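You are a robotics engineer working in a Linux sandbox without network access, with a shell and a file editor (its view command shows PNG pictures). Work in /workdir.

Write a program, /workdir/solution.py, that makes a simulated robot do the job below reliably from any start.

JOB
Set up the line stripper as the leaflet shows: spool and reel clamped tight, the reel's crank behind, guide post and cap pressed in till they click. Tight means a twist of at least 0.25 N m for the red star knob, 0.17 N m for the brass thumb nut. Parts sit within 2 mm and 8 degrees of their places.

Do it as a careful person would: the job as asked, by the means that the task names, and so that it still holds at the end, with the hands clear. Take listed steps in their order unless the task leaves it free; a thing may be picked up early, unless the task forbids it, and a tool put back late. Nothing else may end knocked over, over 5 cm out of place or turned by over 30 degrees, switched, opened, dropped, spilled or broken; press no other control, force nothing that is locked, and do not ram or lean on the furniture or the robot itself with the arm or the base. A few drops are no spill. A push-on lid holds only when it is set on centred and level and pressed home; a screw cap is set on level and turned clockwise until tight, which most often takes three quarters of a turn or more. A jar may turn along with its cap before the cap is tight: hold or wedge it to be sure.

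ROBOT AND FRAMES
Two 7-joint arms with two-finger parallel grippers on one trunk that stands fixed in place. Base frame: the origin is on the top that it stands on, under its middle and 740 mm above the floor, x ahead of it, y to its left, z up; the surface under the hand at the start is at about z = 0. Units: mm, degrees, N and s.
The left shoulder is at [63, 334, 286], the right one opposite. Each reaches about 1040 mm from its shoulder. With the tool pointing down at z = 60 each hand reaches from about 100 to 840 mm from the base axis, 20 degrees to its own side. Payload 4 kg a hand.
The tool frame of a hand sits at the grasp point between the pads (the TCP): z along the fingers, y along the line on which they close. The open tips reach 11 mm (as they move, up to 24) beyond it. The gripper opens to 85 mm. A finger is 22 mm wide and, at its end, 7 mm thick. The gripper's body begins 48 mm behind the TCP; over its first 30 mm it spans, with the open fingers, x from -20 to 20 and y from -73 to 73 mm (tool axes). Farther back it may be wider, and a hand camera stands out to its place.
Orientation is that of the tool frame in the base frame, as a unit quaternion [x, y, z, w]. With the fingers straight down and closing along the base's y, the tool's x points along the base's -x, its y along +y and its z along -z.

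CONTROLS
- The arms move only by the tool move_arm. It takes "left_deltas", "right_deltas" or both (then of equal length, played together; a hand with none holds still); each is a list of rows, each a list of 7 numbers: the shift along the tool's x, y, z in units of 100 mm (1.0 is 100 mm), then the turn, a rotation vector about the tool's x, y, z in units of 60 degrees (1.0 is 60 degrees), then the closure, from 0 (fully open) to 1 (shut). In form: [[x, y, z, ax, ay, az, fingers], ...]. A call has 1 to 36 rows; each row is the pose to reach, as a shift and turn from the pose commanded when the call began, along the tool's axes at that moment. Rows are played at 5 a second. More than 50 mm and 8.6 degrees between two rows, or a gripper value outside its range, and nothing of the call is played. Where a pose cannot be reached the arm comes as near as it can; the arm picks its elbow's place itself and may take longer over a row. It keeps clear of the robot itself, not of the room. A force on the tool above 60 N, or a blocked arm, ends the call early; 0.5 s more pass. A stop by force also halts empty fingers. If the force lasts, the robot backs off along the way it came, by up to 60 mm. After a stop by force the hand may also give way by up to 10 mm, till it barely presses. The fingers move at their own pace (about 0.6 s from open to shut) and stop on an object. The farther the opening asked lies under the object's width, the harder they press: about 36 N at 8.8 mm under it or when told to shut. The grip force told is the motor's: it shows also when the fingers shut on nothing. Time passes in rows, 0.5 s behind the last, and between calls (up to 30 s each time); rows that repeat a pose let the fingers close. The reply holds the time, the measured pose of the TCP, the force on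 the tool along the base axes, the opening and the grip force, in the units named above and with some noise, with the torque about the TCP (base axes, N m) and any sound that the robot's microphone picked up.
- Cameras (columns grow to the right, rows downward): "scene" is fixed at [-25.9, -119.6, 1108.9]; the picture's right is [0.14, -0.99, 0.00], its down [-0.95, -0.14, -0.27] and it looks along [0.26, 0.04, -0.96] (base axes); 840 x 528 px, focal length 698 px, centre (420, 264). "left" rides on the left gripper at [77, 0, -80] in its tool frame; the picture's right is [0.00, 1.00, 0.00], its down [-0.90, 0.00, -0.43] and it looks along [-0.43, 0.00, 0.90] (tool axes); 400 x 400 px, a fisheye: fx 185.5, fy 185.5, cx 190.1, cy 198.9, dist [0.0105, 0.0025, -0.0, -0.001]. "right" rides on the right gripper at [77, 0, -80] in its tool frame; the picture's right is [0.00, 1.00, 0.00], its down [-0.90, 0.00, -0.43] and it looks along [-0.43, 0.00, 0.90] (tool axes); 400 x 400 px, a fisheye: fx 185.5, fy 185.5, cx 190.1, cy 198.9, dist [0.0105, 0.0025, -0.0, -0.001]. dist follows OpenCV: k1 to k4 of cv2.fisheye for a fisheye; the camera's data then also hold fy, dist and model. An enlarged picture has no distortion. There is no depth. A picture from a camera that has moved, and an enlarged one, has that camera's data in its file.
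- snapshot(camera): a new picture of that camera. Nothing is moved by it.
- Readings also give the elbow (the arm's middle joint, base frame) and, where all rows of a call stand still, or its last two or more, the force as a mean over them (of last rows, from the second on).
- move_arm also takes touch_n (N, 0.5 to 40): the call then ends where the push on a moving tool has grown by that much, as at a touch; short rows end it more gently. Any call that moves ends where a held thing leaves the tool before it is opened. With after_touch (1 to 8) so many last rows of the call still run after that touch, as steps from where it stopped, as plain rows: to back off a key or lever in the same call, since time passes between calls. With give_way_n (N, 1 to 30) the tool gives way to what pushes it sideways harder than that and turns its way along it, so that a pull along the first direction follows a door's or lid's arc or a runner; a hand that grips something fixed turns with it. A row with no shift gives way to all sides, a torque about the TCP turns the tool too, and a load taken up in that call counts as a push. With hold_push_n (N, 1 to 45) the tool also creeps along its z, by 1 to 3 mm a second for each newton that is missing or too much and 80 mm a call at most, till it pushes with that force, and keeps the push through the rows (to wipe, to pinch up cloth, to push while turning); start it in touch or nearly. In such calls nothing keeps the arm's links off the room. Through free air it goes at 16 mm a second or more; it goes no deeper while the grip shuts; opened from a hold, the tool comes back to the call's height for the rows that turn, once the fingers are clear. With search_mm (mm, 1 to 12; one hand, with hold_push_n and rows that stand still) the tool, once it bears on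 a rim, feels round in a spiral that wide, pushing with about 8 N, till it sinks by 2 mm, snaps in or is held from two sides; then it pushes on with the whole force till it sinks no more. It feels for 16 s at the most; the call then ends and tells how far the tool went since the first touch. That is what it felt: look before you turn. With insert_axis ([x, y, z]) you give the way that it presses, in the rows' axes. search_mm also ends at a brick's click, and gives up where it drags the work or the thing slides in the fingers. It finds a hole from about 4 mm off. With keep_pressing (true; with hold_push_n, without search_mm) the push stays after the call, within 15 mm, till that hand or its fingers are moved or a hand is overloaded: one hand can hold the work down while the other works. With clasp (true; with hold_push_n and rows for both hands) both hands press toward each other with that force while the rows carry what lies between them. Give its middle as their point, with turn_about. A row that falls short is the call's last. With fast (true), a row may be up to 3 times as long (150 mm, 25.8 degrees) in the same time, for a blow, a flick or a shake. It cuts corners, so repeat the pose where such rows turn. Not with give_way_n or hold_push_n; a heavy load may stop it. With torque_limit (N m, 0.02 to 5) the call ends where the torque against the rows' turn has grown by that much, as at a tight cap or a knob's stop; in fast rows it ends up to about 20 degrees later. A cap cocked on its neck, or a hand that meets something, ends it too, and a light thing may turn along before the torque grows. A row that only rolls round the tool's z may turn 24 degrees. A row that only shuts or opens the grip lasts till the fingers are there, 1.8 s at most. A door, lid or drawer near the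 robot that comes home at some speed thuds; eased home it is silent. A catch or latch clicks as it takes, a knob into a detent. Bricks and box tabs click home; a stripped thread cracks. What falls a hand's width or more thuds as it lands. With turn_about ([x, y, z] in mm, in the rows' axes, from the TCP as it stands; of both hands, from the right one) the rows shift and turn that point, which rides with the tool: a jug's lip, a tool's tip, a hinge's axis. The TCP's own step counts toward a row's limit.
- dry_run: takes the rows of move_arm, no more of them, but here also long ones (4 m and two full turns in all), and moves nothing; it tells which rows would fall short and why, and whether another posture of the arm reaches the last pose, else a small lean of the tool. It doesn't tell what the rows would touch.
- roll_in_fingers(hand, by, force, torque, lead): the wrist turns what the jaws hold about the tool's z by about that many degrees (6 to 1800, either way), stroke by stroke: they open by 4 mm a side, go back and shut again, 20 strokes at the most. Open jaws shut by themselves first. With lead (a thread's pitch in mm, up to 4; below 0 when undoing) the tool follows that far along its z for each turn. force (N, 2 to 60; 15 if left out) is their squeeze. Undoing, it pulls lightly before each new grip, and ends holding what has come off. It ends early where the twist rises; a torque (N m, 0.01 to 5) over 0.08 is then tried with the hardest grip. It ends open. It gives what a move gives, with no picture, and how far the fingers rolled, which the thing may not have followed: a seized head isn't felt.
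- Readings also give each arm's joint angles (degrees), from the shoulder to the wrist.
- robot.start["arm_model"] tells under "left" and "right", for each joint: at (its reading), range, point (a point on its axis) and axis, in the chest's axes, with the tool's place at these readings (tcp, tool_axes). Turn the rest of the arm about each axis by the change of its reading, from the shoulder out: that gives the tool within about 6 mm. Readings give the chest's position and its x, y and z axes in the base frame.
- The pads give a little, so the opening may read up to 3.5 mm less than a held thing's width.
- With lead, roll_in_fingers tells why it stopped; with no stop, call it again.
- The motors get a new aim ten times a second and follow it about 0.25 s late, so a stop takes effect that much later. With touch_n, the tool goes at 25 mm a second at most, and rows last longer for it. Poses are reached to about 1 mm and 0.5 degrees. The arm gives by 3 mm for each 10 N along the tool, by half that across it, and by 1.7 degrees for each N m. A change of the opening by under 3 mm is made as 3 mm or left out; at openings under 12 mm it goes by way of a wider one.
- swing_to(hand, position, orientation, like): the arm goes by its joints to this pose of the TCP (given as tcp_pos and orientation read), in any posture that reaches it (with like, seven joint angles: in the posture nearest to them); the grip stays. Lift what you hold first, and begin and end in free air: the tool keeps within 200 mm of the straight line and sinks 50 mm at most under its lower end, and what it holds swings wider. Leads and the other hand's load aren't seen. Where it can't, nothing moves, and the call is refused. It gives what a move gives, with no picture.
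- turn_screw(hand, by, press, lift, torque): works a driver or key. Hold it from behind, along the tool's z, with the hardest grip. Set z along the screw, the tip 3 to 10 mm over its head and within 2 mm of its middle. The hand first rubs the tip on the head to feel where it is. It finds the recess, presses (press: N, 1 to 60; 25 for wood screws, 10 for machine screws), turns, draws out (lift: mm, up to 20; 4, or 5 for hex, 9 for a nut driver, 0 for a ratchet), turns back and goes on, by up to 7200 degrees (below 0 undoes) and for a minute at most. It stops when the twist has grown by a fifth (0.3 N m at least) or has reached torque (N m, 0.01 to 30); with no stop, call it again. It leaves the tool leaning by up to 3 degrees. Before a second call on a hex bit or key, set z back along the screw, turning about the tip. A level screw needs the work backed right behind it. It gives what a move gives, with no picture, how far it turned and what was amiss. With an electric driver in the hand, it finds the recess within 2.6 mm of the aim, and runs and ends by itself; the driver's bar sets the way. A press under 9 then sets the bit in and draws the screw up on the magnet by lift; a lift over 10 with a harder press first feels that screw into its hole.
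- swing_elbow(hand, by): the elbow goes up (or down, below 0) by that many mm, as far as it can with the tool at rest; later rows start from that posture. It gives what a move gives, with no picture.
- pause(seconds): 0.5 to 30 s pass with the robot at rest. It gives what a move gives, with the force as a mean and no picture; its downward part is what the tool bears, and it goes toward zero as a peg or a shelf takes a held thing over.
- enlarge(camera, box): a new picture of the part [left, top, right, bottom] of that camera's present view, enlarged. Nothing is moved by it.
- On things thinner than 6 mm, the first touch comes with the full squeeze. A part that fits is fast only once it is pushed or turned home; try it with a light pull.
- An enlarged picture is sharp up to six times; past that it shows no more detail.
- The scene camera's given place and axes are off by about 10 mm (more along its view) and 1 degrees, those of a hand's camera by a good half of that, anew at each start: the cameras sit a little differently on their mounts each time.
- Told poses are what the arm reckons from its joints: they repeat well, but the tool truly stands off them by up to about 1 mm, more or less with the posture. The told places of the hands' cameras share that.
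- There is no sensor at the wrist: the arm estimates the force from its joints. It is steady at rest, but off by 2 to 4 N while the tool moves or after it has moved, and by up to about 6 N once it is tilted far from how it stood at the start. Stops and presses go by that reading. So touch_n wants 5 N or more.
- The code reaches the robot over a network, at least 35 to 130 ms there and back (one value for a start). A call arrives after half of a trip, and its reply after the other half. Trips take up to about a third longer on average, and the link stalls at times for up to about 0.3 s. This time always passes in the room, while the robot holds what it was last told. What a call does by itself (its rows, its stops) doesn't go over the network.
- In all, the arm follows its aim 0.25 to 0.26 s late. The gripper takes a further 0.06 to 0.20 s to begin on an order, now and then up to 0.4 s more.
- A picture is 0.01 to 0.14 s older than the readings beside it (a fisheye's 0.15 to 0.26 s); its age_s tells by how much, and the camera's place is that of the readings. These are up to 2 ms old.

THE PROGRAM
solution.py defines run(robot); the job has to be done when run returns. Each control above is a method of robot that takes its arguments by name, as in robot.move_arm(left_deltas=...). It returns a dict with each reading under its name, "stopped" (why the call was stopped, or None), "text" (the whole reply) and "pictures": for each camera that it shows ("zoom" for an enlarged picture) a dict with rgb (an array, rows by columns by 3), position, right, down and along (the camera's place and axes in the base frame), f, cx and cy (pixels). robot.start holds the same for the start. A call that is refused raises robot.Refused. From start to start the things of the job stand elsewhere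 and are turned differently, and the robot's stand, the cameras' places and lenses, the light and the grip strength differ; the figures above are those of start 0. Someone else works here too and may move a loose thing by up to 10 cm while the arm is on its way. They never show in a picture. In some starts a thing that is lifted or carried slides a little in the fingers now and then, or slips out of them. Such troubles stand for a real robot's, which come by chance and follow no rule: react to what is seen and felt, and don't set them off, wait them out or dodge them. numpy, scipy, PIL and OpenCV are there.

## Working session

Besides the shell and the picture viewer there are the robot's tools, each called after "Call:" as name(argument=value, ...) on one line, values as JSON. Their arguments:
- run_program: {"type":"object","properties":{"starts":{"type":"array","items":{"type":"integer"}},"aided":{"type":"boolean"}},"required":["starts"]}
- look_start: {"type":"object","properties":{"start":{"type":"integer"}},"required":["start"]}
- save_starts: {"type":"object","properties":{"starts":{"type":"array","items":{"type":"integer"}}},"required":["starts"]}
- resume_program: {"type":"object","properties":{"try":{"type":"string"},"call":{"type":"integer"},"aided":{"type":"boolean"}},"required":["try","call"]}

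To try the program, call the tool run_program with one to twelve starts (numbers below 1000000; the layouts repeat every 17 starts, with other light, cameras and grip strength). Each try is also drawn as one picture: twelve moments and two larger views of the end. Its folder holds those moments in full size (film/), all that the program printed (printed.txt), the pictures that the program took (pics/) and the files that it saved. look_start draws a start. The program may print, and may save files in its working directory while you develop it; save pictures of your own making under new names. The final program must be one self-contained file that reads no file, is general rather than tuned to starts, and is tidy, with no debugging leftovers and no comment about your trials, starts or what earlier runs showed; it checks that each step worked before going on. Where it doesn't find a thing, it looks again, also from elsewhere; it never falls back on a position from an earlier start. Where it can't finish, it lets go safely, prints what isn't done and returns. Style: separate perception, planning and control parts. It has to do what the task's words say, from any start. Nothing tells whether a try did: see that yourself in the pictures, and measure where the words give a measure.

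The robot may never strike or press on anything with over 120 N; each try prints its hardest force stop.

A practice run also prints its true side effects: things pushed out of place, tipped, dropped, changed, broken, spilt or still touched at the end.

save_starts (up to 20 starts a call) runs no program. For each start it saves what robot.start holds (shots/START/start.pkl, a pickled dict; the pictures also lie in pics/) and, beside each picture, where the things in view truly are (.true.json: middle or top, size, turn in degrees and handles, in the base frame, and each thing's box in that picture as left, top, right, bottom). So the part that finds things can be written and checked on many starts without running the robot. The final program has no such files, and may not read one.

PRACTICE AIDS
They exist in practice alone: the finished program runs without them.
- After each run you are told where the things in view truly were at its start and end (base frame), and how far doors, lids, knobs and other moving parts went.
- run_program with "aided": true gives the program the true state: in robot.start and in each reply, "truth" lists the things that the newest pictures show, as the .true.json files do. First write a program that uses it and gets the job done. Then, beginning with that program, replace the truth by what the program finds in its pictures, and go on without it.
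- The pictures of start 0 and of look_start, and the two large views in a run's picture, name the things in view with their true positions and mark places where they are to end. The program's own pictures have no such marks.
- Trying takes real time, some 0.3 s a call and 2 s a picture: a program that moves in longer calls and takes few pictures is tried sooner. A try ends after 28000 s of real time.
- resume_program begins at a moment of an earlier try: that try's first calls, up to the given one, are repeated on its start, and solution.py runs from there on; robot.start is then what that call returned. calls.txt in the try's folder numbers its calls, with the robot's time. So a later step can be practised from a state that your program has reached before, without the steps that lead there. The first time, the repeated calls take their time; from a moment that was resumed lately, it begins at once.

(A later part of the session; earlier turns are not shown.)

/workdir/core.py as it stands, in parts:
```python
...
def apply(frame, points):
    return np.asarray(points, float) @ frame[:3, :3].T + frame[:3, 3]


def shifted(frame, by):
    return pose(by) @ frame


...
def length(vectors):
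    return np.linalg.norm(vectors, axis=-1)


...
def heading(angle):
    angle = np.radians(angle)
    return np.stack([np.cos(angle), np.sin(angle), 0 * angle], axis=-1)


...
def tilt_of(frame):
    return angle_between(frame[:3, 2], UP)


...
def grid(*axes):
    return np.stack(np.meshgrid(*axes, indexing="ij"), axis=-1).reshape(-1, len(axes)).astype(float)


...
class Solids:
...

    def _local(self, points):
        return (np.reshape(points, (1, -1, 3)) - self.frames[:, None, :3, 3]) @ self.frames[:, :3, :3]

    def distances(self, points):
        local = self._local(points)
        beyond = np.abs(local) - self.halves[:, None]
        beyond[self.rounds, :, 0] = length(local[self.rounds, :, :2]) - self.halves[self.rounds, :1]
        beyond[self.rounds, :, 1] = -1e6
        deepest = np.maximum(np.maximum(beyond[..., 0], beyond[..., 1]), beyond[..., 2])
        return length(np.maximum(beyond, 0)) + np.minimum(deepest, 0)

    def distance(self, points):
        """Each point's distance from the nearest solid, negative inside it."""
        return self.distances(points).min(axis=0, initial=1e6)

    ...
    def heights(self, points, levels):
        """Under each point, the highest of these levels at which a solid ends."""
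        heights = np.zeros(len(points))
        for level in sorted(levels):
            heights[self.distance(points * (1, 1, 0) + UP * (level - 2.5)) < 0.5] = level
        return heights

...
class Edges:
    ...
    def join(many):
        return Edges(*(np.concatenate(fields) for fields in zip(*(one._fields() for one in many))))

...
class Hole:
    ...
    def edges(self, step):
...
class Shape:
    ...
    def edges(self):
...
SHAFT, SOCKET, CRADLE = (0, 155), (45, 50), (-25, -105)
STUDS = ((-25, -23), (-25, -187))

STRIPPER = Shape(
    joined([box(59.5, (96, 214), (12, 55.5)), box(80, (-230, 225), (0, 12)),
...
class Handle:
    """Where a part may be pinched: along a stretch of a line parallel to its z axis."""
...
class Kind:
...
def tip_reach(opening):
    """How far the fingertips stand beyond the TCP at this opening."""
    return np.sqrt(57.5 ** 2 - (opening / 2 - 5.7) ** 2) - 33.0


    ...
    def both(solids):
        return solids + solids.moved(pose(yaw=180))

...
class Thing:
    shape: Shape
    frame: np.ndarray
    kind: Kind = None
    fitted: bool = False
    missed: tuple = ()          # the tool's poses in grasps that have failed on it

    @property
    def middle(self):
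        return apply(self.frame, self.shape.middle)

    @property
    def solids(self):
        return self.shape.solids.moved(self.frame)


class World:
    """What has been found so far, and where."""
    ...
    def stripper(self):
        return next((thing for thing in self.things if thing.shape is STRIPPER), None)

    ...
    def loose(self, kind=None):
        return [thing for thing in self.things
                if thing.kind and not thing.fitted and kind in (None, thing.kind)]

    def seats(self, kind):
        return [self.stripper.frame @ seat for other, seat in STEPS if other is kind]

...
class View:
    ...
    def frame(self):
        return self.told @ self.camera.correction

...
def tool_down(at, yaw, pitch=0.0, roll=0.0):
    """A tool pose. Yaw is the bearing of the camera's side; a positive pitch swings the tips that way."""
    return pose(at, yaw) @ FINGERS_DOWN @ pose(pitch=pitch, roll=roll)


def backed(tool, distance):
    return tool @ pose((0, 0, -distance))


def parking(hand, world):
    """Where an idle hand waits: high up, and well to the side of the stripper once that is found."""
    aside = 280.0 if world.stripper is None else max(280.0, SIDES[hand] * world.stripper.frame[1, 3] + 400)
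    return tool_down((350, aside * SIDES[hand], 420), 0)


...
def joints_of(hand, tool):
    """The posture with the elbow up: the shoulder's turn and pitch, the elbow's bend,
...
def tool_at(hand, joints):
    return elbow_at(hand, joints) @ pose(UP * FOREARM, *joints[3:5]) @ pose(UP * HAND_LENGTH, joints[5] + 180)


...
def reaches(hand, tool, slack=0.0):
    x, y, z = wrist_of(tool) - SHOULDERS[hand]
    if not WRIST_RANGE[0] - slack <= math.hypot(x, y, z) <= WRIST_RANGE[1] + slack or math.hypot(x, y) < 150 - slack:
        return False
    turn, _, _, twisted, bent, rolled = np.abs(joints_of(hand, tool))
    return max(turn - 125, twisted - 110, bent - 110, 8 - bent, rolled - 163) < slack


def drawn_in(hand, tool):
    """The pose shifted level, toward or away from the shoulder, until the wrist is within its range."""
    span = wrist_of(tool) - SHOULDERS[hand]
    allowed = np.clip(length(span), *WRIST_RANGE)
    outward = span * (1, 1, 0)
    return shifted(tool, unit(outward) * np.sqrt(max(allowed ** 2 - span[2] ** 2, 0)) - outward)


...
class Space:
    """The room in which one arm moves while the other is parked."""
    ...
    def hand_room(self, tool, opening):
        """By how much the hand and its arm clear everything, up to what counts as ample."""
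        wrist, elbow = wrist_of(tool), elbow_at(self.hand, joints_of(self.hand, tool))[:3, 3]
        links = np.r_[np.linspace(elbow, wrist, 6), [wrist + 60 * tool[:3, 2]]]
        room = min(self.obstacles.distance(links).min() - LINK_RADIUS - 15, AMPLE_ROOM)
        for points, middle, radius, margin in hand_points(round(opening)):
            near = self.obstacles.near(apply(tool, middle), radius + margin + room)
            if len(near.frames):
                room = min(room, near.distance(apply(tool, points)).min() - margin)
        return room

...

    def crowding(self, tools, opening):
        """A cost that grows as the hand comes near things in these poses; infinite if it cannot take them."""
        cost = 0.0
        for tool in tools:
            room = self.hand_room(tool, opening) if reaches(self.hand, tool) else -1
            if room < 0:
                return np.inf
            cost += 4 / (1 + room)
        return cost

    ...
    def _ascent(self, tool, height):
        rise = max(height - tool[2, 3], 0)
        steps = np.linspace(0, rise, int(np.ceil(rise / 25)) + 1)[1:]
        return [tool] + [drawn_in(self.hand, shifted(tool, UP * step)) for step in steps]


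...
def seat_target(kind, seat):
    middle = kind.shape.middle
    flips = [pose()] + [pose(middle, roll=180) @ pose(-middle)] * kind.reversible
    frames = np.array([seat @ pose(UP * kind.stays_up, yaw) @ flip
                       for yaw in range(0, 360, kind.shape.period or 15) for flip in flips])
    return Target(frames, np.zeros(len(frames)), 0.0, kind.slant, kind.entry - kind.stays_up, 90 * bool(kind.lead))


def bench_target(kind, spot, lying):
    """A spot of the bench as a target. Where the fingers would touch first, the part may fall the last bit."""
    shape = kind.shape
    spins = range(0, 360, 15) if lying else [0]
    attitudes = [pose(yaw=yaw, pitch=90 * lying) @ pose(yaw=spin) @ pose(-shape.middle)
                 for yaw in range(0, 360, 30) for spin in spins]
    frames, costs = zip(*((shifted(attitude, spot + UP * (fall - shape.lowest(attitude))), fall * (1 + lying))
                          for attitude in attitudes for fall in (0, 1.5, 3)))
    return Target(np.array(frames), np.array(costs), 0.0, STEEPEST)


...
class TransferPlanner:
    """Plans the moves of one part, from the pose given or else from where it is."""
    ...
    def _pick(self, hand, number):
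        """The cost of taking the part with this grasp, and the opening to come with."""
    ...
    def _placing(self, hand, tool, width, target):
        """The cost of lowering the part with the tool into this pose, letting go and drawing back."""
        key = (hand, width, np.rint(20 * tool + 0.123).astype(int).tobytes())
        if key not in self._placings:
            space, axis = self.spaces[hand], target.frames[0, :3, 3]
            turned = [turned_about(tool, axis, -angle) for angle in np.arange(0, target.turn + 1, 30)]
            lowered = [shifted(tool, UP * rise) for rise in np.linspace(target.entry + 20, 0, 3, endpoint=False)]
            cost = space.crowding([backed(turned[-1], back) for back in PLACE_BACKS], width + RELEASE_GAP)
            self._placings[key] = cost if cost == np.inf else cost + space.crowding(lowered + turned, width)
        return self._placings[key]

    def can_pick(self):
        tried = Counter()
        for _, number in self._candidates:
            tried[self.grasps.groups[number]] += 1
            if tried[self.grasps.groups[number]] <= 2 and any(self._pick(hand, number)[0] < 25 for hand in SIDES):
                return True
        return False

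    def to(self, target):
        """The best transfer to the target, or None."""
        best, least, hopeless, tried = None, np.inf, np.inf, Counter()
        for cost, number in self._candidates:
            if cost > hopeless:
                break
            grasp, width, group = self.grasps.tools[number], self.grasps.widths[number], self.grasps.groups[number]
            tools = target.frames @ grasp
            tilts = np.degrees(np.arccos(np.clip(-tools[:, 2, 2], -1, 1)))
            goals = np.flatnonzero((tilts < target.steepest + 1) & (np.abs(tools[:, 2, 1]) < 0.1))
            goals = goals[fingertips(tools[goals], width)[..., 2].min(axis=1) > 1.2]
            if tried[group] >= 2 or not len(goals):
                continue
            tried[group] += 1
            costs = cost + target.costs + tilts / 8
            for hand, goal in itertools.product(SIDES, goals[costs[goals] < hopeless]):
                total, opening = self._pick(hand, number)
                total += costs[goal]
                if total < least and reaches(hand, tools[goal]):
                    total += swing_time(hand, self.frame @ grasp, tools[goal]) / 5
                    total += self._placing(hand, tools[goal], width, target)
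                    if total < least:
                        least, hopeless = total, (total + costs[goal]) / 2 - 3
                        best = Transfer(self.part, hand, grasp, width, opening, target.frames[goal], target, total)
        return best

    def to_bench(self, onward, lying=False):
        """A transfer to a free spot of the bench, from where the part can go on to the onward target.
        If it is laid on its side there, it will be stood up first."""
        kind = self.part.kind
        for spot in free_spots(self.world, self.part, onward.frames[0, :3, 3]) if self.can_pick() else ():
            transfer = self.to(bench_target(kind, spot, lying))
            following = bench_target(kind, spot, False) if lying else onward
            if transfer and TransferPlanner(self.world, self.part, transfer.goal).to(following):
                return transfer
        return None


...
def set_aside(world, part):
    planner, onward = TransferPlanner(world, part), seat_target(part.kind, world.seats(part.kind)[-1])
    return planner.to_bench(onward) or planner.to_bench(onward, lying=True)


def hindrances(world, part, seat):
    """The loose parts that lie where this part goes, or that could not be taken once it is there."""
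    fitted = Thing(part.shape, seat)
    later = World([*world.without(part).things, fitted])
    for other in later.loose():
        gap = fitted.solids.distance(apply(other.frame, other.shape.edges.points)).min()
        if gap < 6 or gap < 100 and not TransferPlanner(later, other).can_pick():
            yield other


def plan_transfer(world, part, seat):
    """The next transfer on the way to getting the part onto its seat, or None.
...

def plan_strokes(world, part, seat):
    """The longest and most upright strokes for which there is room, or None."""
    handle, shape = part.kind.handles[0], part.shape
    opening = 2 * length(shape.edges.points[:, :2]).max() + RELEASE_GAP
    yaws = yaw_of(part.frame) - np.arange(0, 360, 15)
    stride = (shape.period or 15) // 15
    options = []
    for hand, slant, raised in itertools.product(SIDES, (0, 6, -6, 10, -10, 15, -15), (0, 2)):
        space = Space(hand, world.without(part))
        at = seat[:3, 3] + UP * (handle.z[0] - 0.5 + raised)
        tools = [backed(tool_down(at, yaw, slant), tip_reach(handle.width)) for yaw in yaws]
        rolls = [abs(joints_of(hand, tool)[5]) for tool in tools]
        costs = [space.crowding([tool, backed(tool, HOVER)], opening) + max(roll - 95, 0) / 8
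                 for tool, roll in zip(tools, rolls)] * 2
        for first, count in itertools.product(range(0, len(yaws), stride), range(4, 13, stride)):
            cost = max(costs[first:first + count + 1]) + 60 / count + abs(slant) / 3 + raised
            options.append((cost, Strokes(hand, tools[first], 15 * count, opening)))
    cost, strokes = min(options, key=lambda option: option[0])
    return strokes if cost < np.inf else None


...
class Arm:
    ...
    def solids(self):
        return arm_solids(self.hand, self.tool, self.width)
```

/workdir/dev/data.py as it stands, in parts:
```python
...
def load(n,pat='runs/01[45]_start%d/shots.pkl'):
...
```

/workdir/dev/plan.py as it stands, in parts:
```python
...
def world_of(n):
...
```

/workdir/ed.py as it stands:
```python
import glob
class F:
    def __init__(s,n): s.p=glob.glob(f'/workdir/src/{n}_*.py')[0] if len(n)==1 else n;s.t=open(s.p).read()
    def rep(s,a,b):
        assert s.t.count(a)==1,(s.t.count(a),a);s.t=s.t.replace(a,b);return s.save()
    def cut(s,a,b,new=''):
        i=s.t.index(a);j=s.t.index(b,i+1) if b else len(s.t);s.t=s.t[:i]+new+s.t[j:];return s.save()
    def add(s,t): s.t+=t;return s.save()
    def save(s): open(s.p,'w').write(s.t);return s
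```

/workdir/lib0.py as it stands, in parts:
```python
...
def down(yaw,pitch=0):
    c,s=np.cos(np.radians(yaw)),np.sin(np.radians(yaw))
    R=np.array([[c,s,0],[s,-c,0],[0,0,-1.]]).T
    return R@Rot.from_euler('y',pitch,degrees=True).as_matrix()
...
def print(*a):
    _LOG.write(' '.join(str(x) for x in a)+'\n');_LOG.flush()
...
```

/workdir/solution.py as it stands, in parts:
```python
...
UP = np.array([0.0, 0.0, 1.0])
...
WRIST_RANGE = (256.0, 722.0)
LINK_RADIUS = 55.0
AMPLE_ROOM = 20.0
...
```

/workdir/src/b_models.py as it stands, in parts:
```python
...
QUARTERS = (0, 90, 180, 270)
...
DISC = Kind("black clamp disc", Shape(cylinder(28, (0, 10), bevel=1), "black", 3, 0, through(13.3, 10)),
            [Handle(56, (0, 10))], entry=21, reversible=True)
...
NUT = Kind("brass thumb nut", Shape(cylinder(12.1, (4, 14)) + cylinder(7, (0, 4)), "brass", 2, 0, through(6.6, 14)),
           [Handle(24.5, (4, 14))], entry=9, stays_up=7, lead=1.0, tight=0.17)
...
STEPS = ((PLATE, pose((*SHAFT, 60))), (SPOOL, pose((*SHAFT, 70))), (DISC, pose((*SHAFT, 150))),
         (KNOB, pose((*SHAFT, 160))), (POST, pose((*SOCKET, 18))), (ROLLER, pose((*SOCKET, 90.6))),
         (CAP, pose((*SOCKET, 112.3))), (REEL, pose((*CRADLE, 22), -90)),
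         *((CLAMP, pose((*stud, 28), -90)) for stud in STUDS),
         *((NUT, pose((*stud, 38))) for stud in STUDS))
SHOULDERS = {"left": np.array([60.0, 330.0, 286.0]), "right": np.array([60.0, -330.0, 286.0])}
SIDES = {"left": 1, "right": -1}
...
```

```bash
cd /workdir && cat > tmp/a.py <<'E'
from dev.plan import *
w=world_of(12);w=World([t for t in w.things if not t.kind]+[Thing(k.shape,w.stripper.frame@s,k,True) for k,s in STEPS[:-2]])
for seat in w.seats(NUT):
  for h in SIDES:
    sp=Space(h,w)
    for sl in (0,6,-6,10,-10,15,-15):
        T=[backed(tool_down(seat[:3,3]+UP*3.5,y,sl),tip_reach(24.5)) for y in range(-180,180,15)]
        print(h,sl,' '.join(('%.0f' if reaches(h,t) else '(%.0f)')%sp.hand_room(t,31) for t in T))
E
./py tmp/a.py
```

```text
left 0 3 -0 2 -0 3 3 5 3 3 -0 2 -0 3 -0 2 -0 3 3 5 (3) (3) -0 2 -0
left 6 2 -1 1 2 2 2 4 2 2 2 1 -1 2 2 2 0 1 2 4 (2) (1) 0 2 2
left -6 2 2 2 0 1 2 4 2 1 0 2 2 2 -1 1 2 2 2 4 (2) (2) 2 1 -1
left 10 -1 -1 1 1 1 1 4 1 1 1 1 -1 -1 1 1 -1 -2 1 4 (1) (-2) -1 1 1
left -10 -1 1 1 -1 -2 1 4 1 -2 -1 1 1 -1 -1 1 -3 -1 1 4 (1) (1) 1 1 -1
left 15 -4 -1 0 0 0 1 4 1 0 0 0 -1 -4 0 -1 0 -4 1 (4) (1) (-4) 0 -1 0
left -15 -4 0 -1 0 -4 1 4 1 -4 0 -1 0 -4 -1 0 -5 -3 -5 -5 (1) (0) 0 0 -1
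right 0 (3) (-0) (2) (-0) (3) (3) (5) (3) (3) (-0) (2) (-0) (3) (-0) (2) (-0) (3) (3) (5) (3) (3) (-0) (2) (-0)
right 6 2 (-1) (1) (2) 2 2 4 2 (2) (2) (1) (-1) (2) (2) (2) (0) (1) (2) (4) (2) (1) 0 2 2
right -6 (2) (2) (2) (0) (1) (2) (4) (2) (1) 0 2 2 2 -1 1 2 2 2 4 2 (2) (2) (1) (-1)
right 10 (-1) (-1) (1) (1) 1 1 4 1 (1) (1) (1) (-1) (-1) (1) (1) (-1) (-2) (1) (4) (1) (-2) -1 1 1
right -10 (-1) (1) (1) (-1) (-2) (1) (4) (1) (-2) -1 1 1 -1 -1 1 -3 -1 1 4 1 (1) (1) (1) (-1)
right 15 (-4) (-1) (0) (0) (0) 1 4 1 0 (0) (0) (-1) (-4) (0) (-1) (0) (-4) (1) (4) (1) -4 0 -1 0
right -15 (-4) (0) (-1) (0) (-4) (1) (4) (1) -4 0 -1 0 -4 -1 0 -5 -3 -5 -5 1 0 (0) (0) (-1)
left 0 (3) (-0) (2) (-0) (3) (3) (5) (3) (3) (-0) (2) (-0) (3) (-0) (2) (-0) (3) (3) (5) (3) (3) (-0) (2) (-0)
left 6 (2) (2) (2) (0) (1) 2 4 2 1 0 (2) (2) (2) (-1) (1) (2) (2) (2) (-1) (-3) (-3) (-1) (1) (-1)
left -6 (2) (-1) (1) (2) (2) (2) (-1) (-3) (-3) (-1) (1) (-1) (2) (2) (2) (0) (1) 2 (4) (2) (1) 0 (2) (2)
left 10 (-1) (1) (1) -1 -2 1 4 1 -2 -1 1 -3 (-6) (-6) (-1) (1) (1) (-11) (-21) (-26) (-26) (-21) (-12) (-1)
left -10 (-6) (-6) (-1) (1) (1) (-11) (-21) (-26) (-26) (-21) (-12) (-1) (-1) (1) (1) -1 -2 1 4 (1) (-2) -1 1 -3
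left 15 (-4) (0) (-1) 0 -4 1 4 1 -4 0 -12 -25 (-32) (-30) (-21) (-16) (-8) (-29) (-45) (-54) (-54) (-45) (-30) (-9)
left -15 (-32) (-30) (-21) (-16) (-8) (-29) (-45) (-54) (-54) (-45) (-30) (-9) (-4) (0) (-1) 0 -4 1 4 (1) -4 0 -12 -25
right 0 (3) (-0) (2) (-0) (3) (3) (5) (3) (3) (-0) (2) (-0) (3) (-0) (2) (-0) (3) (3) (5) (3) (3) (-0) (2) (-0)
right 6 (2) 2 (2) (0) (1) (2) (4) (2) (1) (0) (2) (2) (2) (-1) (1) (2) (2) (2) (4) (2) (2) 2 (1) (-1)
right -6 (2) (-1) (1) (2) (2) (2) (4) (2) (2) 2 1 -1 2 2 (2) (0) (1) (2) (4) (2) (1) (0) (2) (2)
right 10 (-1) (1) 1 -1 (-2) (1) (4) (1) (-2) (-1) (1) (1) (-1) (-1) (1) (1) (1) (1) (4) 1 1 (1) (1) (-1)
right -10 (-1) (-1) (1) (1) (1) (1) (4) 1 1 1 1 -1 -1 1 1 -1 (-2) (1) (4) (1) (-2) (-1) (1) (1)
right 15 (-4) (0) -1 0 -4 (1) (4) (1) (-4) (0) (-1) (0) (-4) (-1) (0) (0) (0) (1) 4 1 0 (0) (0) (-1)
right -15 (-4) (-1) (0) (0) (0) (1) 4 1 0 0 0 -1 -4 0 -1 0 -4 (1) (4) (1) (-4) (0) (-1) (0)
```

```bash
cd /workdir && cat > tmp/e.py <<'E'
from ed import F
b=F('b')
b.rep("(both(links), 1.5)","(both(links), 0.3)").rep("Handle(56, (0, 10), QUARTERS)","Handle(56, (0, 10))").rep("Handle(34, (69, 80), QUARTERS)","Handle(34, (69, 80))")
b.rep("[Handle(22, (0, 10), (0, 180))]","[Handle(22, (0, 10), (0, 180)), Handle(56, (0, 10), (90, 270), cost=5)]")
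f=F('f')
f.rep("def set_aside(world, part):","def set_aside(world, part, seat=None):").rep("    planner, onward = TransferPlanner(world, part), seat_target(part.kind, world.seats(part.kind)[-1])\n","    onward = seat_target(part.kind, world.seats(part.kind)[0] if seat is None else seat)\n    planner = TransferPlanner(world, part)\n").rep("yield set_aside(world, part)","yield set_aside(world, part, seat)")
f.rep("160 - length(spots)","240 - length(spots)")
f.rep("            options = [(np.inf, width)]\n","            if lift < np.inf:\n                lift += 3 * space.crowding([drawn_in(hand, shifted(tool, UP * rise)) for rise in (130, 260)], width)\n            options = [(np.inf, width)]\n")
e=F('e')
e.rep("allowed = np.clip(length(span), *WRIST_RANGE)","allowed = np.clip(length(span), WRIST_RANGE[0] + 0.1, WRIST_RANGE[1] - 0.1)")
E
PYTHONPATH=. python3 tmp/e.py; timeout 570 ./py dev/plan.py | sed 's/spoo:l1[34] //;s/post:.9 //;s/cap:r15 //;s/reel:r12[(0-9,)]* //;s/,0,18[68]//;s/disc:l17 //;s/clam:r21 //g;s/\[[0-9]s\]//g'
```

```text
0: plat:l30(30,30) spoo:l15 disc:r21(9,10) knob:l15/l180 post:l10 *roll:l34(47,45)[425. 180.] roll:l13 cap:r16 reel:r13(1,0) *clam:r26(15,15)[ 525. -320.] clam:r22 clam:r23 nut:r17/r180,0,66 nut:r17/l180,0,66 31s
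1: plat:l30(30,30) spoo:l15 disc:l23(15,15) knob:l15/l180 post:r10 roll:l13 cap:r16 reel:r13(2,0) clam:r22 clam:r23 nut:r17/r180,0,66 *nut:r24(30,30)[ 166. -220.] nut:l20(5,5) NOROUTE1 NOROUTE2/r180,0,66 35s
2: plat:l30(30,30) spoo:l15(9,0) disc:l18 knob:l20(14,0)/l180 post:l10 roll:r13 cap:r16 *nut:r20(10,10)[ 265. -320.][10s] reel:r13(1,0) clam:r22 clam:r22 nut:r18/r180,0,66 nut:r20(10,10)/l180,0,66 28s
3: plat:l26(13,25) spoo:l15 disc:r18 knob:l17(5,5)/l180 post:l10 roll:l13 *cap:r39(57,35)[425. 122.] *cap:l35(40,50)[425. 150.] cap:l16 reel:r13(1,0) clam:r22 clam:r25(10,10) nut:r22(16,10)/l180,0,66 nut:r21(15,15)/l180,0,66 39s
4: plat:l24(17,30) spoo:l15 disc:r29(4,20) NOROUTE1 NOROUTE2 knob:l15/r180 post:l10 *roll:r34(41,50)[ 206. -520.] roll:r15(5,5) cap:l16 reel:r14(1,0) clam:r24(5,5) clam:r26(15,15) nut:r20(5,5)/l180,0,66 nut:r20(10,10)/r120,10,65 23s
5: plat:l30(30,30) spoo:l15 disc:l18 knob:l26(20,20)/l180 post:l10 *roll:r13(5,5)[115. 200.] *roll:l40(42,50)[125. 200.] roll:r14(5,5) cap:r16 *nut:r18[125. 80.] reel:r13(2,0) clam:r25(10,10) clam:r22 nut:r17/r180,0,66 nut:r22(10,10)/l180,0,66 41s
6: plat:r30(30,30) spoo:l15 disc:l18 knob:l20(10,10)/r180 post:l10 roll:r14 cap:r16 reel:r13(2,0) clam:r22 clam:r22 nut:r17/r180,0,66 nut:r18/r180,0,66 36s
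7: plat:l28(12,30) spoo:l15 disc:l18 knob:r23(10,10)/l180 post:r10 roll:l15(5,5) cap:r16 reel:r13(1,0) clam:r29(15,15) *clam:r33(20,20)[ 105. -179.] clam:l26(10,10) NOROUTE2 nut:r20(10,10)/r180,0,66 nut:r21(10,10)/l180,0,66 27s
8: plat:l29(30,30)[16s] spoo:l15 disc:l18 knob:l20(27,0)/l180 post:l10 roll:l13 cap:r16 reel:r13 *clam:r29(10,10)[ 546. -320.] clam:r22 *clam:r29(10,10)[ 526. -420.] clam:r22 nut:r45(40,15)n/r180,0,66 nut:r17/l180,0,66 45s
9: plat:r30(30,30) spoo:l15 *disc:l27(10,25)[205. 240.] disc:l20(15,15) knob:l15/l180 post:r10 roll:r13 cap:r16 reel:r13(1,0) clam:r22 *clam:r29(20,20)[ 105. -180.] clam:l26(10,10) NOROUTE2 nut:r25(20,20)/r180,0,66 nut:r20(10,10)/l180,0,66 32s
10: plat:r33(21,35) spoo:l15 disc:l18 knob:l22(15,15)/l180 post:l10 roll:l15(5,5) cap:r16 reel:r13(1,0) clam:r22 clam:r22 nut:r17/r180,0,66 nut:r21(15,15)/r180,0,66 39s
11: plat:l30(30,30)[10s] spoo:l15 disc:l23(15,15) knob:l15/l180 post:l10 roll:l13 cap:r16 reel:r13 clam:r22 clam:r22 nut:l20(10,10)[12s]/l180,0,66 nut:r17/l180,0,66 49s
12: *plat:r21[185. 140.][14s] NOROUTE2 plat:l30(30,30) spoo:l15 disc:l18 knob:r15/r180 post:l10 roll:r13 cap:r16 reel:r13(1,0) clam:r24(5,5) *clam:r22[ 505. -580.] clam:r28(20,20) nut:r35(20,20)/l180,0,66 nut:r20(10,10)/r120,10,65 50s
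13: plat:l30(30,30) spoo:l15 disc:r26(20,20) knob:l19(10,10)/l120 post:l10 roll:l19(20,20) cap:r16 reel:r15(10,10) *clam:r26(15,15)[ 456. -529.] clam:r25(5,5) *clam:r39(45,45)[ 461. -527.][11s] *clam:r12[ 461. -527.] *clam:r12[ 461. -527.] *clam:r12[ 461. -527.] *clam:r12[ 461. -527.] nut:r19(5,5)/l180,0,66 nut:r24(20,20)/l165,0,66 64s
15: plat:l25(24,40) spoo:l15 disc:r20(5,5) knob:l17(5,5)/l180 post:l10 roll:l24(18,15) cap:r16 *nut:r18[ 426. -259.][17s] reel:r13(1,0) clam:r24(5,5) *clam:r52(45,45)[ 608. -583.] *clam:r18[ 528. -423.] *clam:r18[ 528. -423.] *clam:r18[ 528. -423.] *clam:r18[ 528. -423.] nut:l21(5,5)/r180,0,66 nut:l17/l180,0,66 73s
```

```bash
cd /workdir && cat > tmp/e.py <<'E'
from ed import F
f=F('f')
f.cut("    def to_bench(self","def hindrances",'''    def to_spot(self, onward, lying=False):
        """A transfer to a free spot from where the part can go on to the onward target, or None.
        If it is laid on its side there, it will be stood up first."""
        kind, best, least = self.part.kind, None, np.inf
        spots = free_spots(self.world, self.part, onward.frames[0, :3, 3]) if self.can_pick() else []
        for tried, spot in enumerate(spots):
            if least < 52 + 8 * tried:
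                break
            first = self.to(spot_target(kind, spot, lying))
            following = spot_target(kind, spot, False) if lying else onward
            second = first and TransferPlanner(self.world, self.part, first.goal).to(following)
            if second and first.cost + second.cost < least:
                best, least = first, first.cost + second.cost
        return best


def free_spots(world, part, destination, count=12):
    """Spots on the bench and on the stripper's base with room for the part and a hand, the handiest first."""
    radius, obstacles = length(part.shape.edges.points[:, :2]).max(), world.obstacles
    spots = apply(world.stripper.frame, grid(np.arange(-200, 330, 15), np.arange(-480, 560, 15), [0]))
    spots[:, 2] = world.stripper.solids.heights(spots, [BASE_HEIGHT])
    rims = (spots[:, None] + (radius + 10) * heading(np.arange(0, 360, 90))).reshape(-1, 3)
    rims = world.stripper.solids.heights(rims, [BASE_HEIGHT]).reshape(len(spots), -1)
    spots = spots[(rims == spots[:, 2:]).all(axis=1)]
    standing = obstacles.tops[:, None] > spots[:, 2] + 1
    room = np.where(standing, obstacles.distances(spots + UP * 5), np.inf).min(axis=0) - radius
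    strain = sum(np.maximum(np.abs(length((spots - shoulder)[:, :2]) - 460) - 200, 0) for shoulder in SHOULDERS.values())
    costs = (length(spots - part.middle) + 1.5 * length(spots - destination) + 3 * strain
             + 4 * np.maximum(240 - length(spots), 0) - 12 * np.minimum(room, 50))
    chosen = []
    for index in np.argsort(costs):
        if room[index] > 15 and len(chosen) < count and all(length(spots[index] - spot) > 80 for spot in chosen):
            chosen.append(spots[index])
    return chosen


def set_aside(world, part, seat=None):
    """A transfer that stands the part on a free spot, or lays it on its side if it is upside down."""
    onward = seat_target(part.kind, world.seats(part.kind)[0] if seat is None else seat)
    return TransferPlanner(world, part).to_spot(onward, lying=tilt_of(part.frame) > 110 and not part.kind.reversible)


''')
f.rep("def bench_target","def spot_target").rep("A spot of the bench as","A free spot as").rep("np.array(costs), 0.0, STEEPEST","np.array(costs), spot[2], STEEPEST").rep(".min(axis=1) > 1.2]\n            if tried",".min(axis=1) > target.floor + 1.2]\n            if tried")
f.rep("key = (hand, width, np","key = (hand, width, target.entry, np").rep("self._pick(hand, number)[0] < 25","self._pick(hand, number)[0] < dearest").rep("def can_pick(self):","def can_pick(self, dearest=np.inf):").rep("TransferPlanner(later, other).can_pick()","TransferPlanner(later, other).can_pick(dearest=15)")
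f.rep("def plan_strokes(world, part, seat):","def plan_strokes(world, part, seat, nearest_hand):").rep("abs(slant) / 3 + raised\n","abs(slant) / 3 + raised + (hand != nearest_hand)\n")
F('b').rep("STUDS = ((-25, -23), (-25, -187))\n","STUDS = ((-25, -23), (-25, -187))\nBASE_HEIGHT = 12\n")
F('a').rep("    def _local(self",'''    @property
    def tops(self):
        return self.frames[:, 2, 3] + (np.abs(self.frames[:, 2, :3]) * self.halves).sum(axis=1)

    def _local(self''')
F('e').rep("min(self.obstacles.distance(links).min() - LINK_RADIUS - 15, AMPLE_ROOM)","min(self.obstacles.distance(links).min() - LINK_RADIUS - 5, AMPLE_ROOM)")
f.rep("for rise in (130, 260)], width)","for rise in (130, 260)], width, 8)")
F('e').rep("def crowding(self, tools, opening):","def crowding(self, tools, opening, spare=0.0):").rep("room = self.hand_room(tool, opening) if reaches","room = self.hand_room(tool, opening) - spare if reaches")
E
PYTHONPATH=. python3 tmp/e.py; timeout 570 ./py dev/plan.py | sed 's/spoo:l1[3-7] //;s/post:.1[01] //;s/cap:.1[5-7] //;s/reel:r1[2-5][(0-9,)]* //;s/,0,18[68]//;s/disc:l1[789] //;s/clam:r2[1-3] //g;s/\[[0-9]s\]//g;s/\/.180\(,0,66\)\?//g'
```

```text
multiprocessing.pool.RemoteTraceback: 
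"""
Traceback (most recent call last):
 File "/workdir/dev/plan.py", line 34, in job
 st=plan_strokes(w,part,seat)
TypeError: plan_strokes() missing 1 required positional argument: 'nearest_hand'
"""
The above exception was the direct cause of the following exception:
Traceback (most recent call last):
 File "/workdir/dev/plan.py", line 37, in <module>
 if __name__=='__main__': pmap(job,[int(a) for a in sys.argv[1:]] or ALL)
 File "/workdir/dev/data.py", line 26, in pmap
 with Pool(2) as p: return p.map(f,xs,1)
TypeError: plan_strokes() missing 1 required positional argument: 'nearest_hand'
```

```bash
cd /workdir && sed -i 's/plan_strokes(w,part,seat)/plan_strokes(w,part,seat,tr and tr.hand)/' dev/plan.py && cat > plan.sh <<'E'
timeout 570 ./py dev/plan.py $* | sed 's/spoo:l1[3-7] //;s/post:.1[012] //;s/cap:.1[5-8] //;s/reel:r1[2-6][(0-9,)]* //;s/,0,18[68]//;s/disc:l1[789] //;s/clam:r2[1-4] //g;s/\[[0-9]s\]//g;s/\/.180\(,0,66\)\?//g'
E
sh plan.sh
```

```text
0: plat:l31(30,30) disc:r21(9,10) knob:l16 *roll:l36(47,45)[340. -30.] roll:l14 *clam:r27(15,15)[ 430. -165.] clam:l23 nut:r18 nut:r18 44s
1: plat:l31(30,30) disc:l24(15,15) knob:l16 roll:l14 nut:r18 *nut:r25(30,30)[ 266. -185.] nut:r19(5,5) 49s
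2: plat:l31(30,30) spoo:l16(9,0) knob:l21(14,0) roll:r14 *nut:l18[340. -60.][16s] nut:l19 nut:r18 43s
3: plat:l27(13,25) disc:r19 knob:l18(5,5) roll:l14 *cap:r40(57,35)[ 344. -177.] *cap:r36(40,50)[340. -95.][10s] cap:l17 clam:r26(10,10) nut:r23(16,10) nut:r22(15,15) 53s
4: plat:l24(17,30) disc:r23(4,20) NOROUTE1 knob:l16/l120 *roll:r35(41,50)[ 341. -230.] roll:l13 clam:r25(5,5) clam:r27(15,15) nut:r20(5,5) nut:r20(10,10)/r120,10,65 33s
6: plat:r30(30,30) knob:l20(10,10) roll:r14 nut:r17 nut:r19 33s
7: plat:l29(12,30) knob:r23(10,10)/r120 roll:l15(5,5) clam:r30(15,15) *clam:r34(20,20)[ 131. -204.] clam:l23 nut:r21(10,10) nut:r21(10,10) 25s
5: plat:l31(30,30) knob:l27(20,20) *nut:l19[340. 70.][12s] *nut:l18[340. 70.][14s] *nut:l18[340. 70.][14s] *nut:l18[340. 70.][16s] *nut:l18[340. 70.][14s] clam:r26(10,10) nut:r17 nut:r22(10,10) 99s
8: plat:l30(30,30)[10s] knob:l20(27,0) roll:l14 *clam:r30(10,10)[ 431. -180.] clam:l23 *clam:r30(10,10)[ 431. -210.] nut:r46(40,15)n nut:r18 31s
9: plat:r30(30,30) *disc:l27(10,25)[235. 200.] disc:l19(10,10) knob:l15 roll:r14 *clam:r29(20,20)[ 130. -205.] clam:l23 nut:r25(20,20) nut:r21(10,10) 23s
10: plat:r31(21,35) knob:l23(15,15) roll:l15(5,5) nut:r17 nut:r21(15,15) 24s
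12: plat:l32(30,30) knob:r16 roll:r14 clam:r25(5,5) *clam:r33(20,20)[ 130. -200.] clam:l27(10,10) NOROUTE2 nut:r36(20,20) nut:r21(10,10)/r120,10,65 23s
11: plat:l31(30,30) disc:l24(15,15) knob:l16 roll:l14 nut:l21(10,10) nut:r17 35s
13: plat:l31(30,30) disc:r25(20,20) knob:l20(10,10)/l120 roll:l19(20,20) *clam:r27(15,15)[381. 31.] clam:l23 *clam:r23[ 381. -299.] clam:l25(5,5) nut:r20(5,5) nut:r24(20,20)/l165,0,66 29s
15: plat:l26(24,40) disc:r20(5,5) knob:l18(5,5) roll:l25(18,15) *nut:r18[ 340. -144.][16s] clam:r25(5,5) *clam:r23[ 431. -264.] clam:l25 nut:l18 nut:l22(5,5) 49s
```

```bash
cd /workdir && cat > tmp/e.py <<'E'
from ed import F
f=F('f')
f.rep("        spots = free_spots(self.world,","        later = self.world.when_due(kind)\n        spots = free_spots(later,").rep("first and TransferPlanner(self.world,","first and TransferPlanner(later,")
F('b').rep("    @property\n    def ground(self):",'''    def when_due(self, kind):
        """This world, with the seats filled that come before those of this kind."""
        earlier = itertools.takewhile(lambda step: step[0] is not kind, STEPS)
        return World(self.things + [Thing(other.shape, self.stripper.frame @ seat) for other, seat in earlier])

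    @property
    def ground(self):''')
E
PYTHONPATH=. python3 tmp/e.py; cat > tmp/a.py <<'E'
from dev.plan import *
w=world_of(4);p=w.loose(DISC)[0];tr=plan_transfer(w,p,w.seats(DISC)[0]);h=tr.hand
g=backed(p.frame@tr.grasp,HOVER);s=parking(h,w);sp=Space(h,w);print(h,g,joints_of(h,g))
for H in (200,300,400):
    a,b=(joints_of(h,sp._ascent(t,H)[-1]) for t in (s,g))
    print([round(sp.hand_room(tool_at(h,j),70)) for j in np.linspace(a,b,12)],[round(sp.hand_room(t,70)) for t in sp._ascent(g,H)])
    print([tool_at(h,j)[:3,3].round() for j in np.linspace(a,b,5)])
E
./py tmp/a.py
```

```text
right [[ 1. 0.08 0.01 116.62]
 [ 0.08 -0.99 -0.07 130.62]
 [ 0.01 0.07 -1. 84.77]
 [ 0. 0. 0. 1. ]] [83.83 38.54 96.39 -1.66 48.89 80.59]
[20, 20, 20, 20, 20, 20, 20, 20, 20, 12, -8, 14] [13, 12, 12, 14, 15, 14]
[array([ 350., -600., 420.]), array([ 476., -415., 367.]), array([ 478., -178., 312.]), array([345., 28., 256.]), array([117., 131., 200.])]
[20, 20, 20, 20, 20, 20, 20, 20, 20, 18, -5, 12] [13, 12, 12, 14, 15, 14, 13, 13, 13, 12]
[array([ 350., -600., 420.]), array([ 468., -413., 392.]), array([ 468., -182., 362.]), array([340., 22., 332.]), array([117., 131., 300.])]
[20, 20, 20, 20, 20, 20, 20, 20, 20, 20, -4, 12] [13, 12, 12, 14, 15, 14, 13, 13, 13, 12, 12, 12, 12, 12]
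[array([ 350., -600., 420.]), array([ 466., -413., 417.]), array([ 465., -183., 412.]), array([339., 20., 407.]), array([117., 131., 400.])]
```

```bash
cd /workdir && ls runs/015_start1 | head; ls runs/015_start1/pics | sed -n '1,14p;$p'; ls runs/015_start1/pics | grep -c zoom.png; python3 -c "
import pickle;D=pickle.load(open('runs/015_start1/shots.pkl','rb'));print(len(D['pics']),D['pics'][70].keys(),D['pics'][70]['truth'])"; sed -n '1,6p' runs/015_start1/calls.txt | cut -c1-200; df -h . | tail -1; du -sh runs; free -g | head -2; grep -h -i "search\|sank" runs/0*/log.txt | head -5 | cut -c1-400
```

```text
calls.txt
film
film.png
log.txt
pics
printed.txt
shots.pkl
solution.py
000_left.json
000_left.png
000_right.json
000_right.png
000_scene.json
000_scene.png
001_left.json
001_left.png
002_right.json
002_right.png
007_zoom.json
007_zoom.png
008_zoom.json
008_zoom.png
180_zoom.png
80
80 dict_keys(['position', 'right', 'down', 'along', 'f', 'cx', 'cy', 'age_s', 'rgb', 'hand', 'tag', 'truth', 'elbow', 'joints', 'state', 'aim']) [{'name': 'silver drive plate', 'centre': [170.0, 388.0, 5.0], 'size': [56.0, 56.0, 10.0], 'yaw': -46.0, 'tilt': 0, 'foot_top_z': [0.0, 10.0]}, {'name': 'cream take-up spool', 'centre': [455.0, 438.0, 50.0], 'size': [104.0, 104.0, 80.0], 'yaw': -2.0, 'tilt': 0, 'foot_top_z': [10.0, 90.0]}, {'name': 'black clamp disc', 'centre': [78.0, 506.0, 5.0], 'size': [56.0, 56.0, 10.0], 'yaw': 41.0, 'tilt': 0, 'foot_top_z': [0.0, 10.0]}, {'name': 'brass guide roller', 'centre': [440.0, 234.0, 10.0], 'size': [30.0, 30.0, 20.0], 'yaw': 68.0, 'tilt': 0, 'foot_top_z': [0.0, 20.0]}, {'name': 'small braid reel', 'centre': [453.0, -232.0, 59.0], 'size': [124.0, 112.0, 98.0], 'yaw': -58.0, 'tilt': 0, 'foot_top_z': [10.0, 108.0]}, {'name': 'black foot clamp', 'centre':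 [350.0, -263.0, 15.0], 'size': [56.0, 22.0, 10.0], 'yaw': -58.0, 'tilt': 0, 'foot_top_z': [10.0, 20.0]}, {'name': 'black foot clamp', 'centre': [413.0, -339.0, 15.0], 'size': [56.0, 22.0, 10.0], 'yaw': 125.0, 'tilt': 0, 'foot_top_z': [10.0, 20.0]}, {'name': 'red star knob', 'centre': [303.0, 419.0, 18.0], 'size': [44.0, 40.0, 16.0], 'yaw': 167.0, 'tilt': 0, 'foot_top_z': [10.0, 26.0]}, {'name': 'steel guide post', 'centre': [415.0, 145.0, 65.0], 'size': [16.0, 16.0, 105.0], 'yaw': -91.0, 'tilt': 0, 'foot_top_z': [12.0, 117.0]}, {'name': 'blue roller cap', 'centre': [408.0, 4.0, 18.0], 'size': [18.0, 18.0, 15.0], 'yaw': -71.0, 'tilt': 0, 'foot_top_z': [10.0, 25.0]}, {'name': 'brass thumb nut', 'centre': [184.0, 96.0, 7.0], 'size': [25.0, 25.0, 14.0], 'yaw': -94.0, 'tilt': 0, 'foot_top_z': [0.0, 14.0]}, {'name': 'brass thumb nut', 'centre': [162.0, -291.0, 7.0], 'size': [25.0, 25.0, 14.0], 'yaw': -96.0, 'tilt': 0, 'foot_top_z': [0.0, 14.0]}, {'name': 'parts board', 'centre': [410.0, -282.0, 8.0], 'size': [200.0, 250.0, 16.0], 'yaw': -58.0, 'tilt': 0, 'foot_top_z': [0.0, 16.0]}, {'name': 'parts board', 'centre': [413.0, 75.0, 15.0], 'size': [210.0, 56.0, 30.0], 'yaw': -91.0, 'tilt': 0, 'foot_top_z': [0.0, 30.0]}]
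1 0.1 s snapshot
2 0.2 s snapshot
3 7.1 s swing_to
4 15.3 s swing_to
5 15.4 s enlarge
6 15.5 s enlarge
/dev/vda        252G  2.6G   79G   4% /
1.2G	runs
               total        used        free      shared  buff/cache   available
Mem:               3           0           3           0           0           3
search t 59.9 [285.6 152.8 195.3] yaw -0.2 f [3.6 0.3 6.8] tq [ 0.08 -0.08 -0.23] w 0.0 28.3 None ['the left tool went since the first touch: [0.3, -2.2, 0.0]']
search t 88.2 [284.4 154.5 170.8] yaw -0.5 f [-2.   0.4  0.8] tq [-0.07 -0.34 -0.22] w 55.6 37.5 stopped in row 2 (left hand): it sank and bears again, or is held from two sides; the commanded pose is now the measured one ['the left tool went since the first touch: [-0.9, -0.5, -0.2]', 'stopped in row 2 (left hand): it sank and bears again, or is held from two sides; the commanded pose is now the 
search t 112.9 [282.8 155.2 200.3] yaw -1.1 f [0.3 0.3 1. ] tq [-0.09 -0.1  -0.08] w 39.6 36.6 stopped in row 2 (left hand): it sank and bears again, or is held from two sides; the commanded pose is now the measured one ['the left tool went since the first touch: [-2.9, 0.3, -2.5]', 'stopped in row 2 (left hand): it sank and bears again, or is held from two sides; the commanded pose is now the mea
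search t 71.6 [289.6 153.  195.1] yaw 89.8 f [-1.   4.1  7.2] tq [-0.04 -0.23 -0.06] w 0.0 31.2 ['the left tool went since the first touch: [4.8, -2.0, 0.0]']
search t 98.0 [284.7 155.3 170.8] yaw 89.8 f [-0.6  0.1 -0.2] tq [ 0.06 -0.26  0.06] w 55.9 39.0 ['the left tool went since the first touch: [-0.6, -0.2, -0.1]', 'stopped in row 2 (left hand): it sank and bears again, or is held from two sides; the comm']
```

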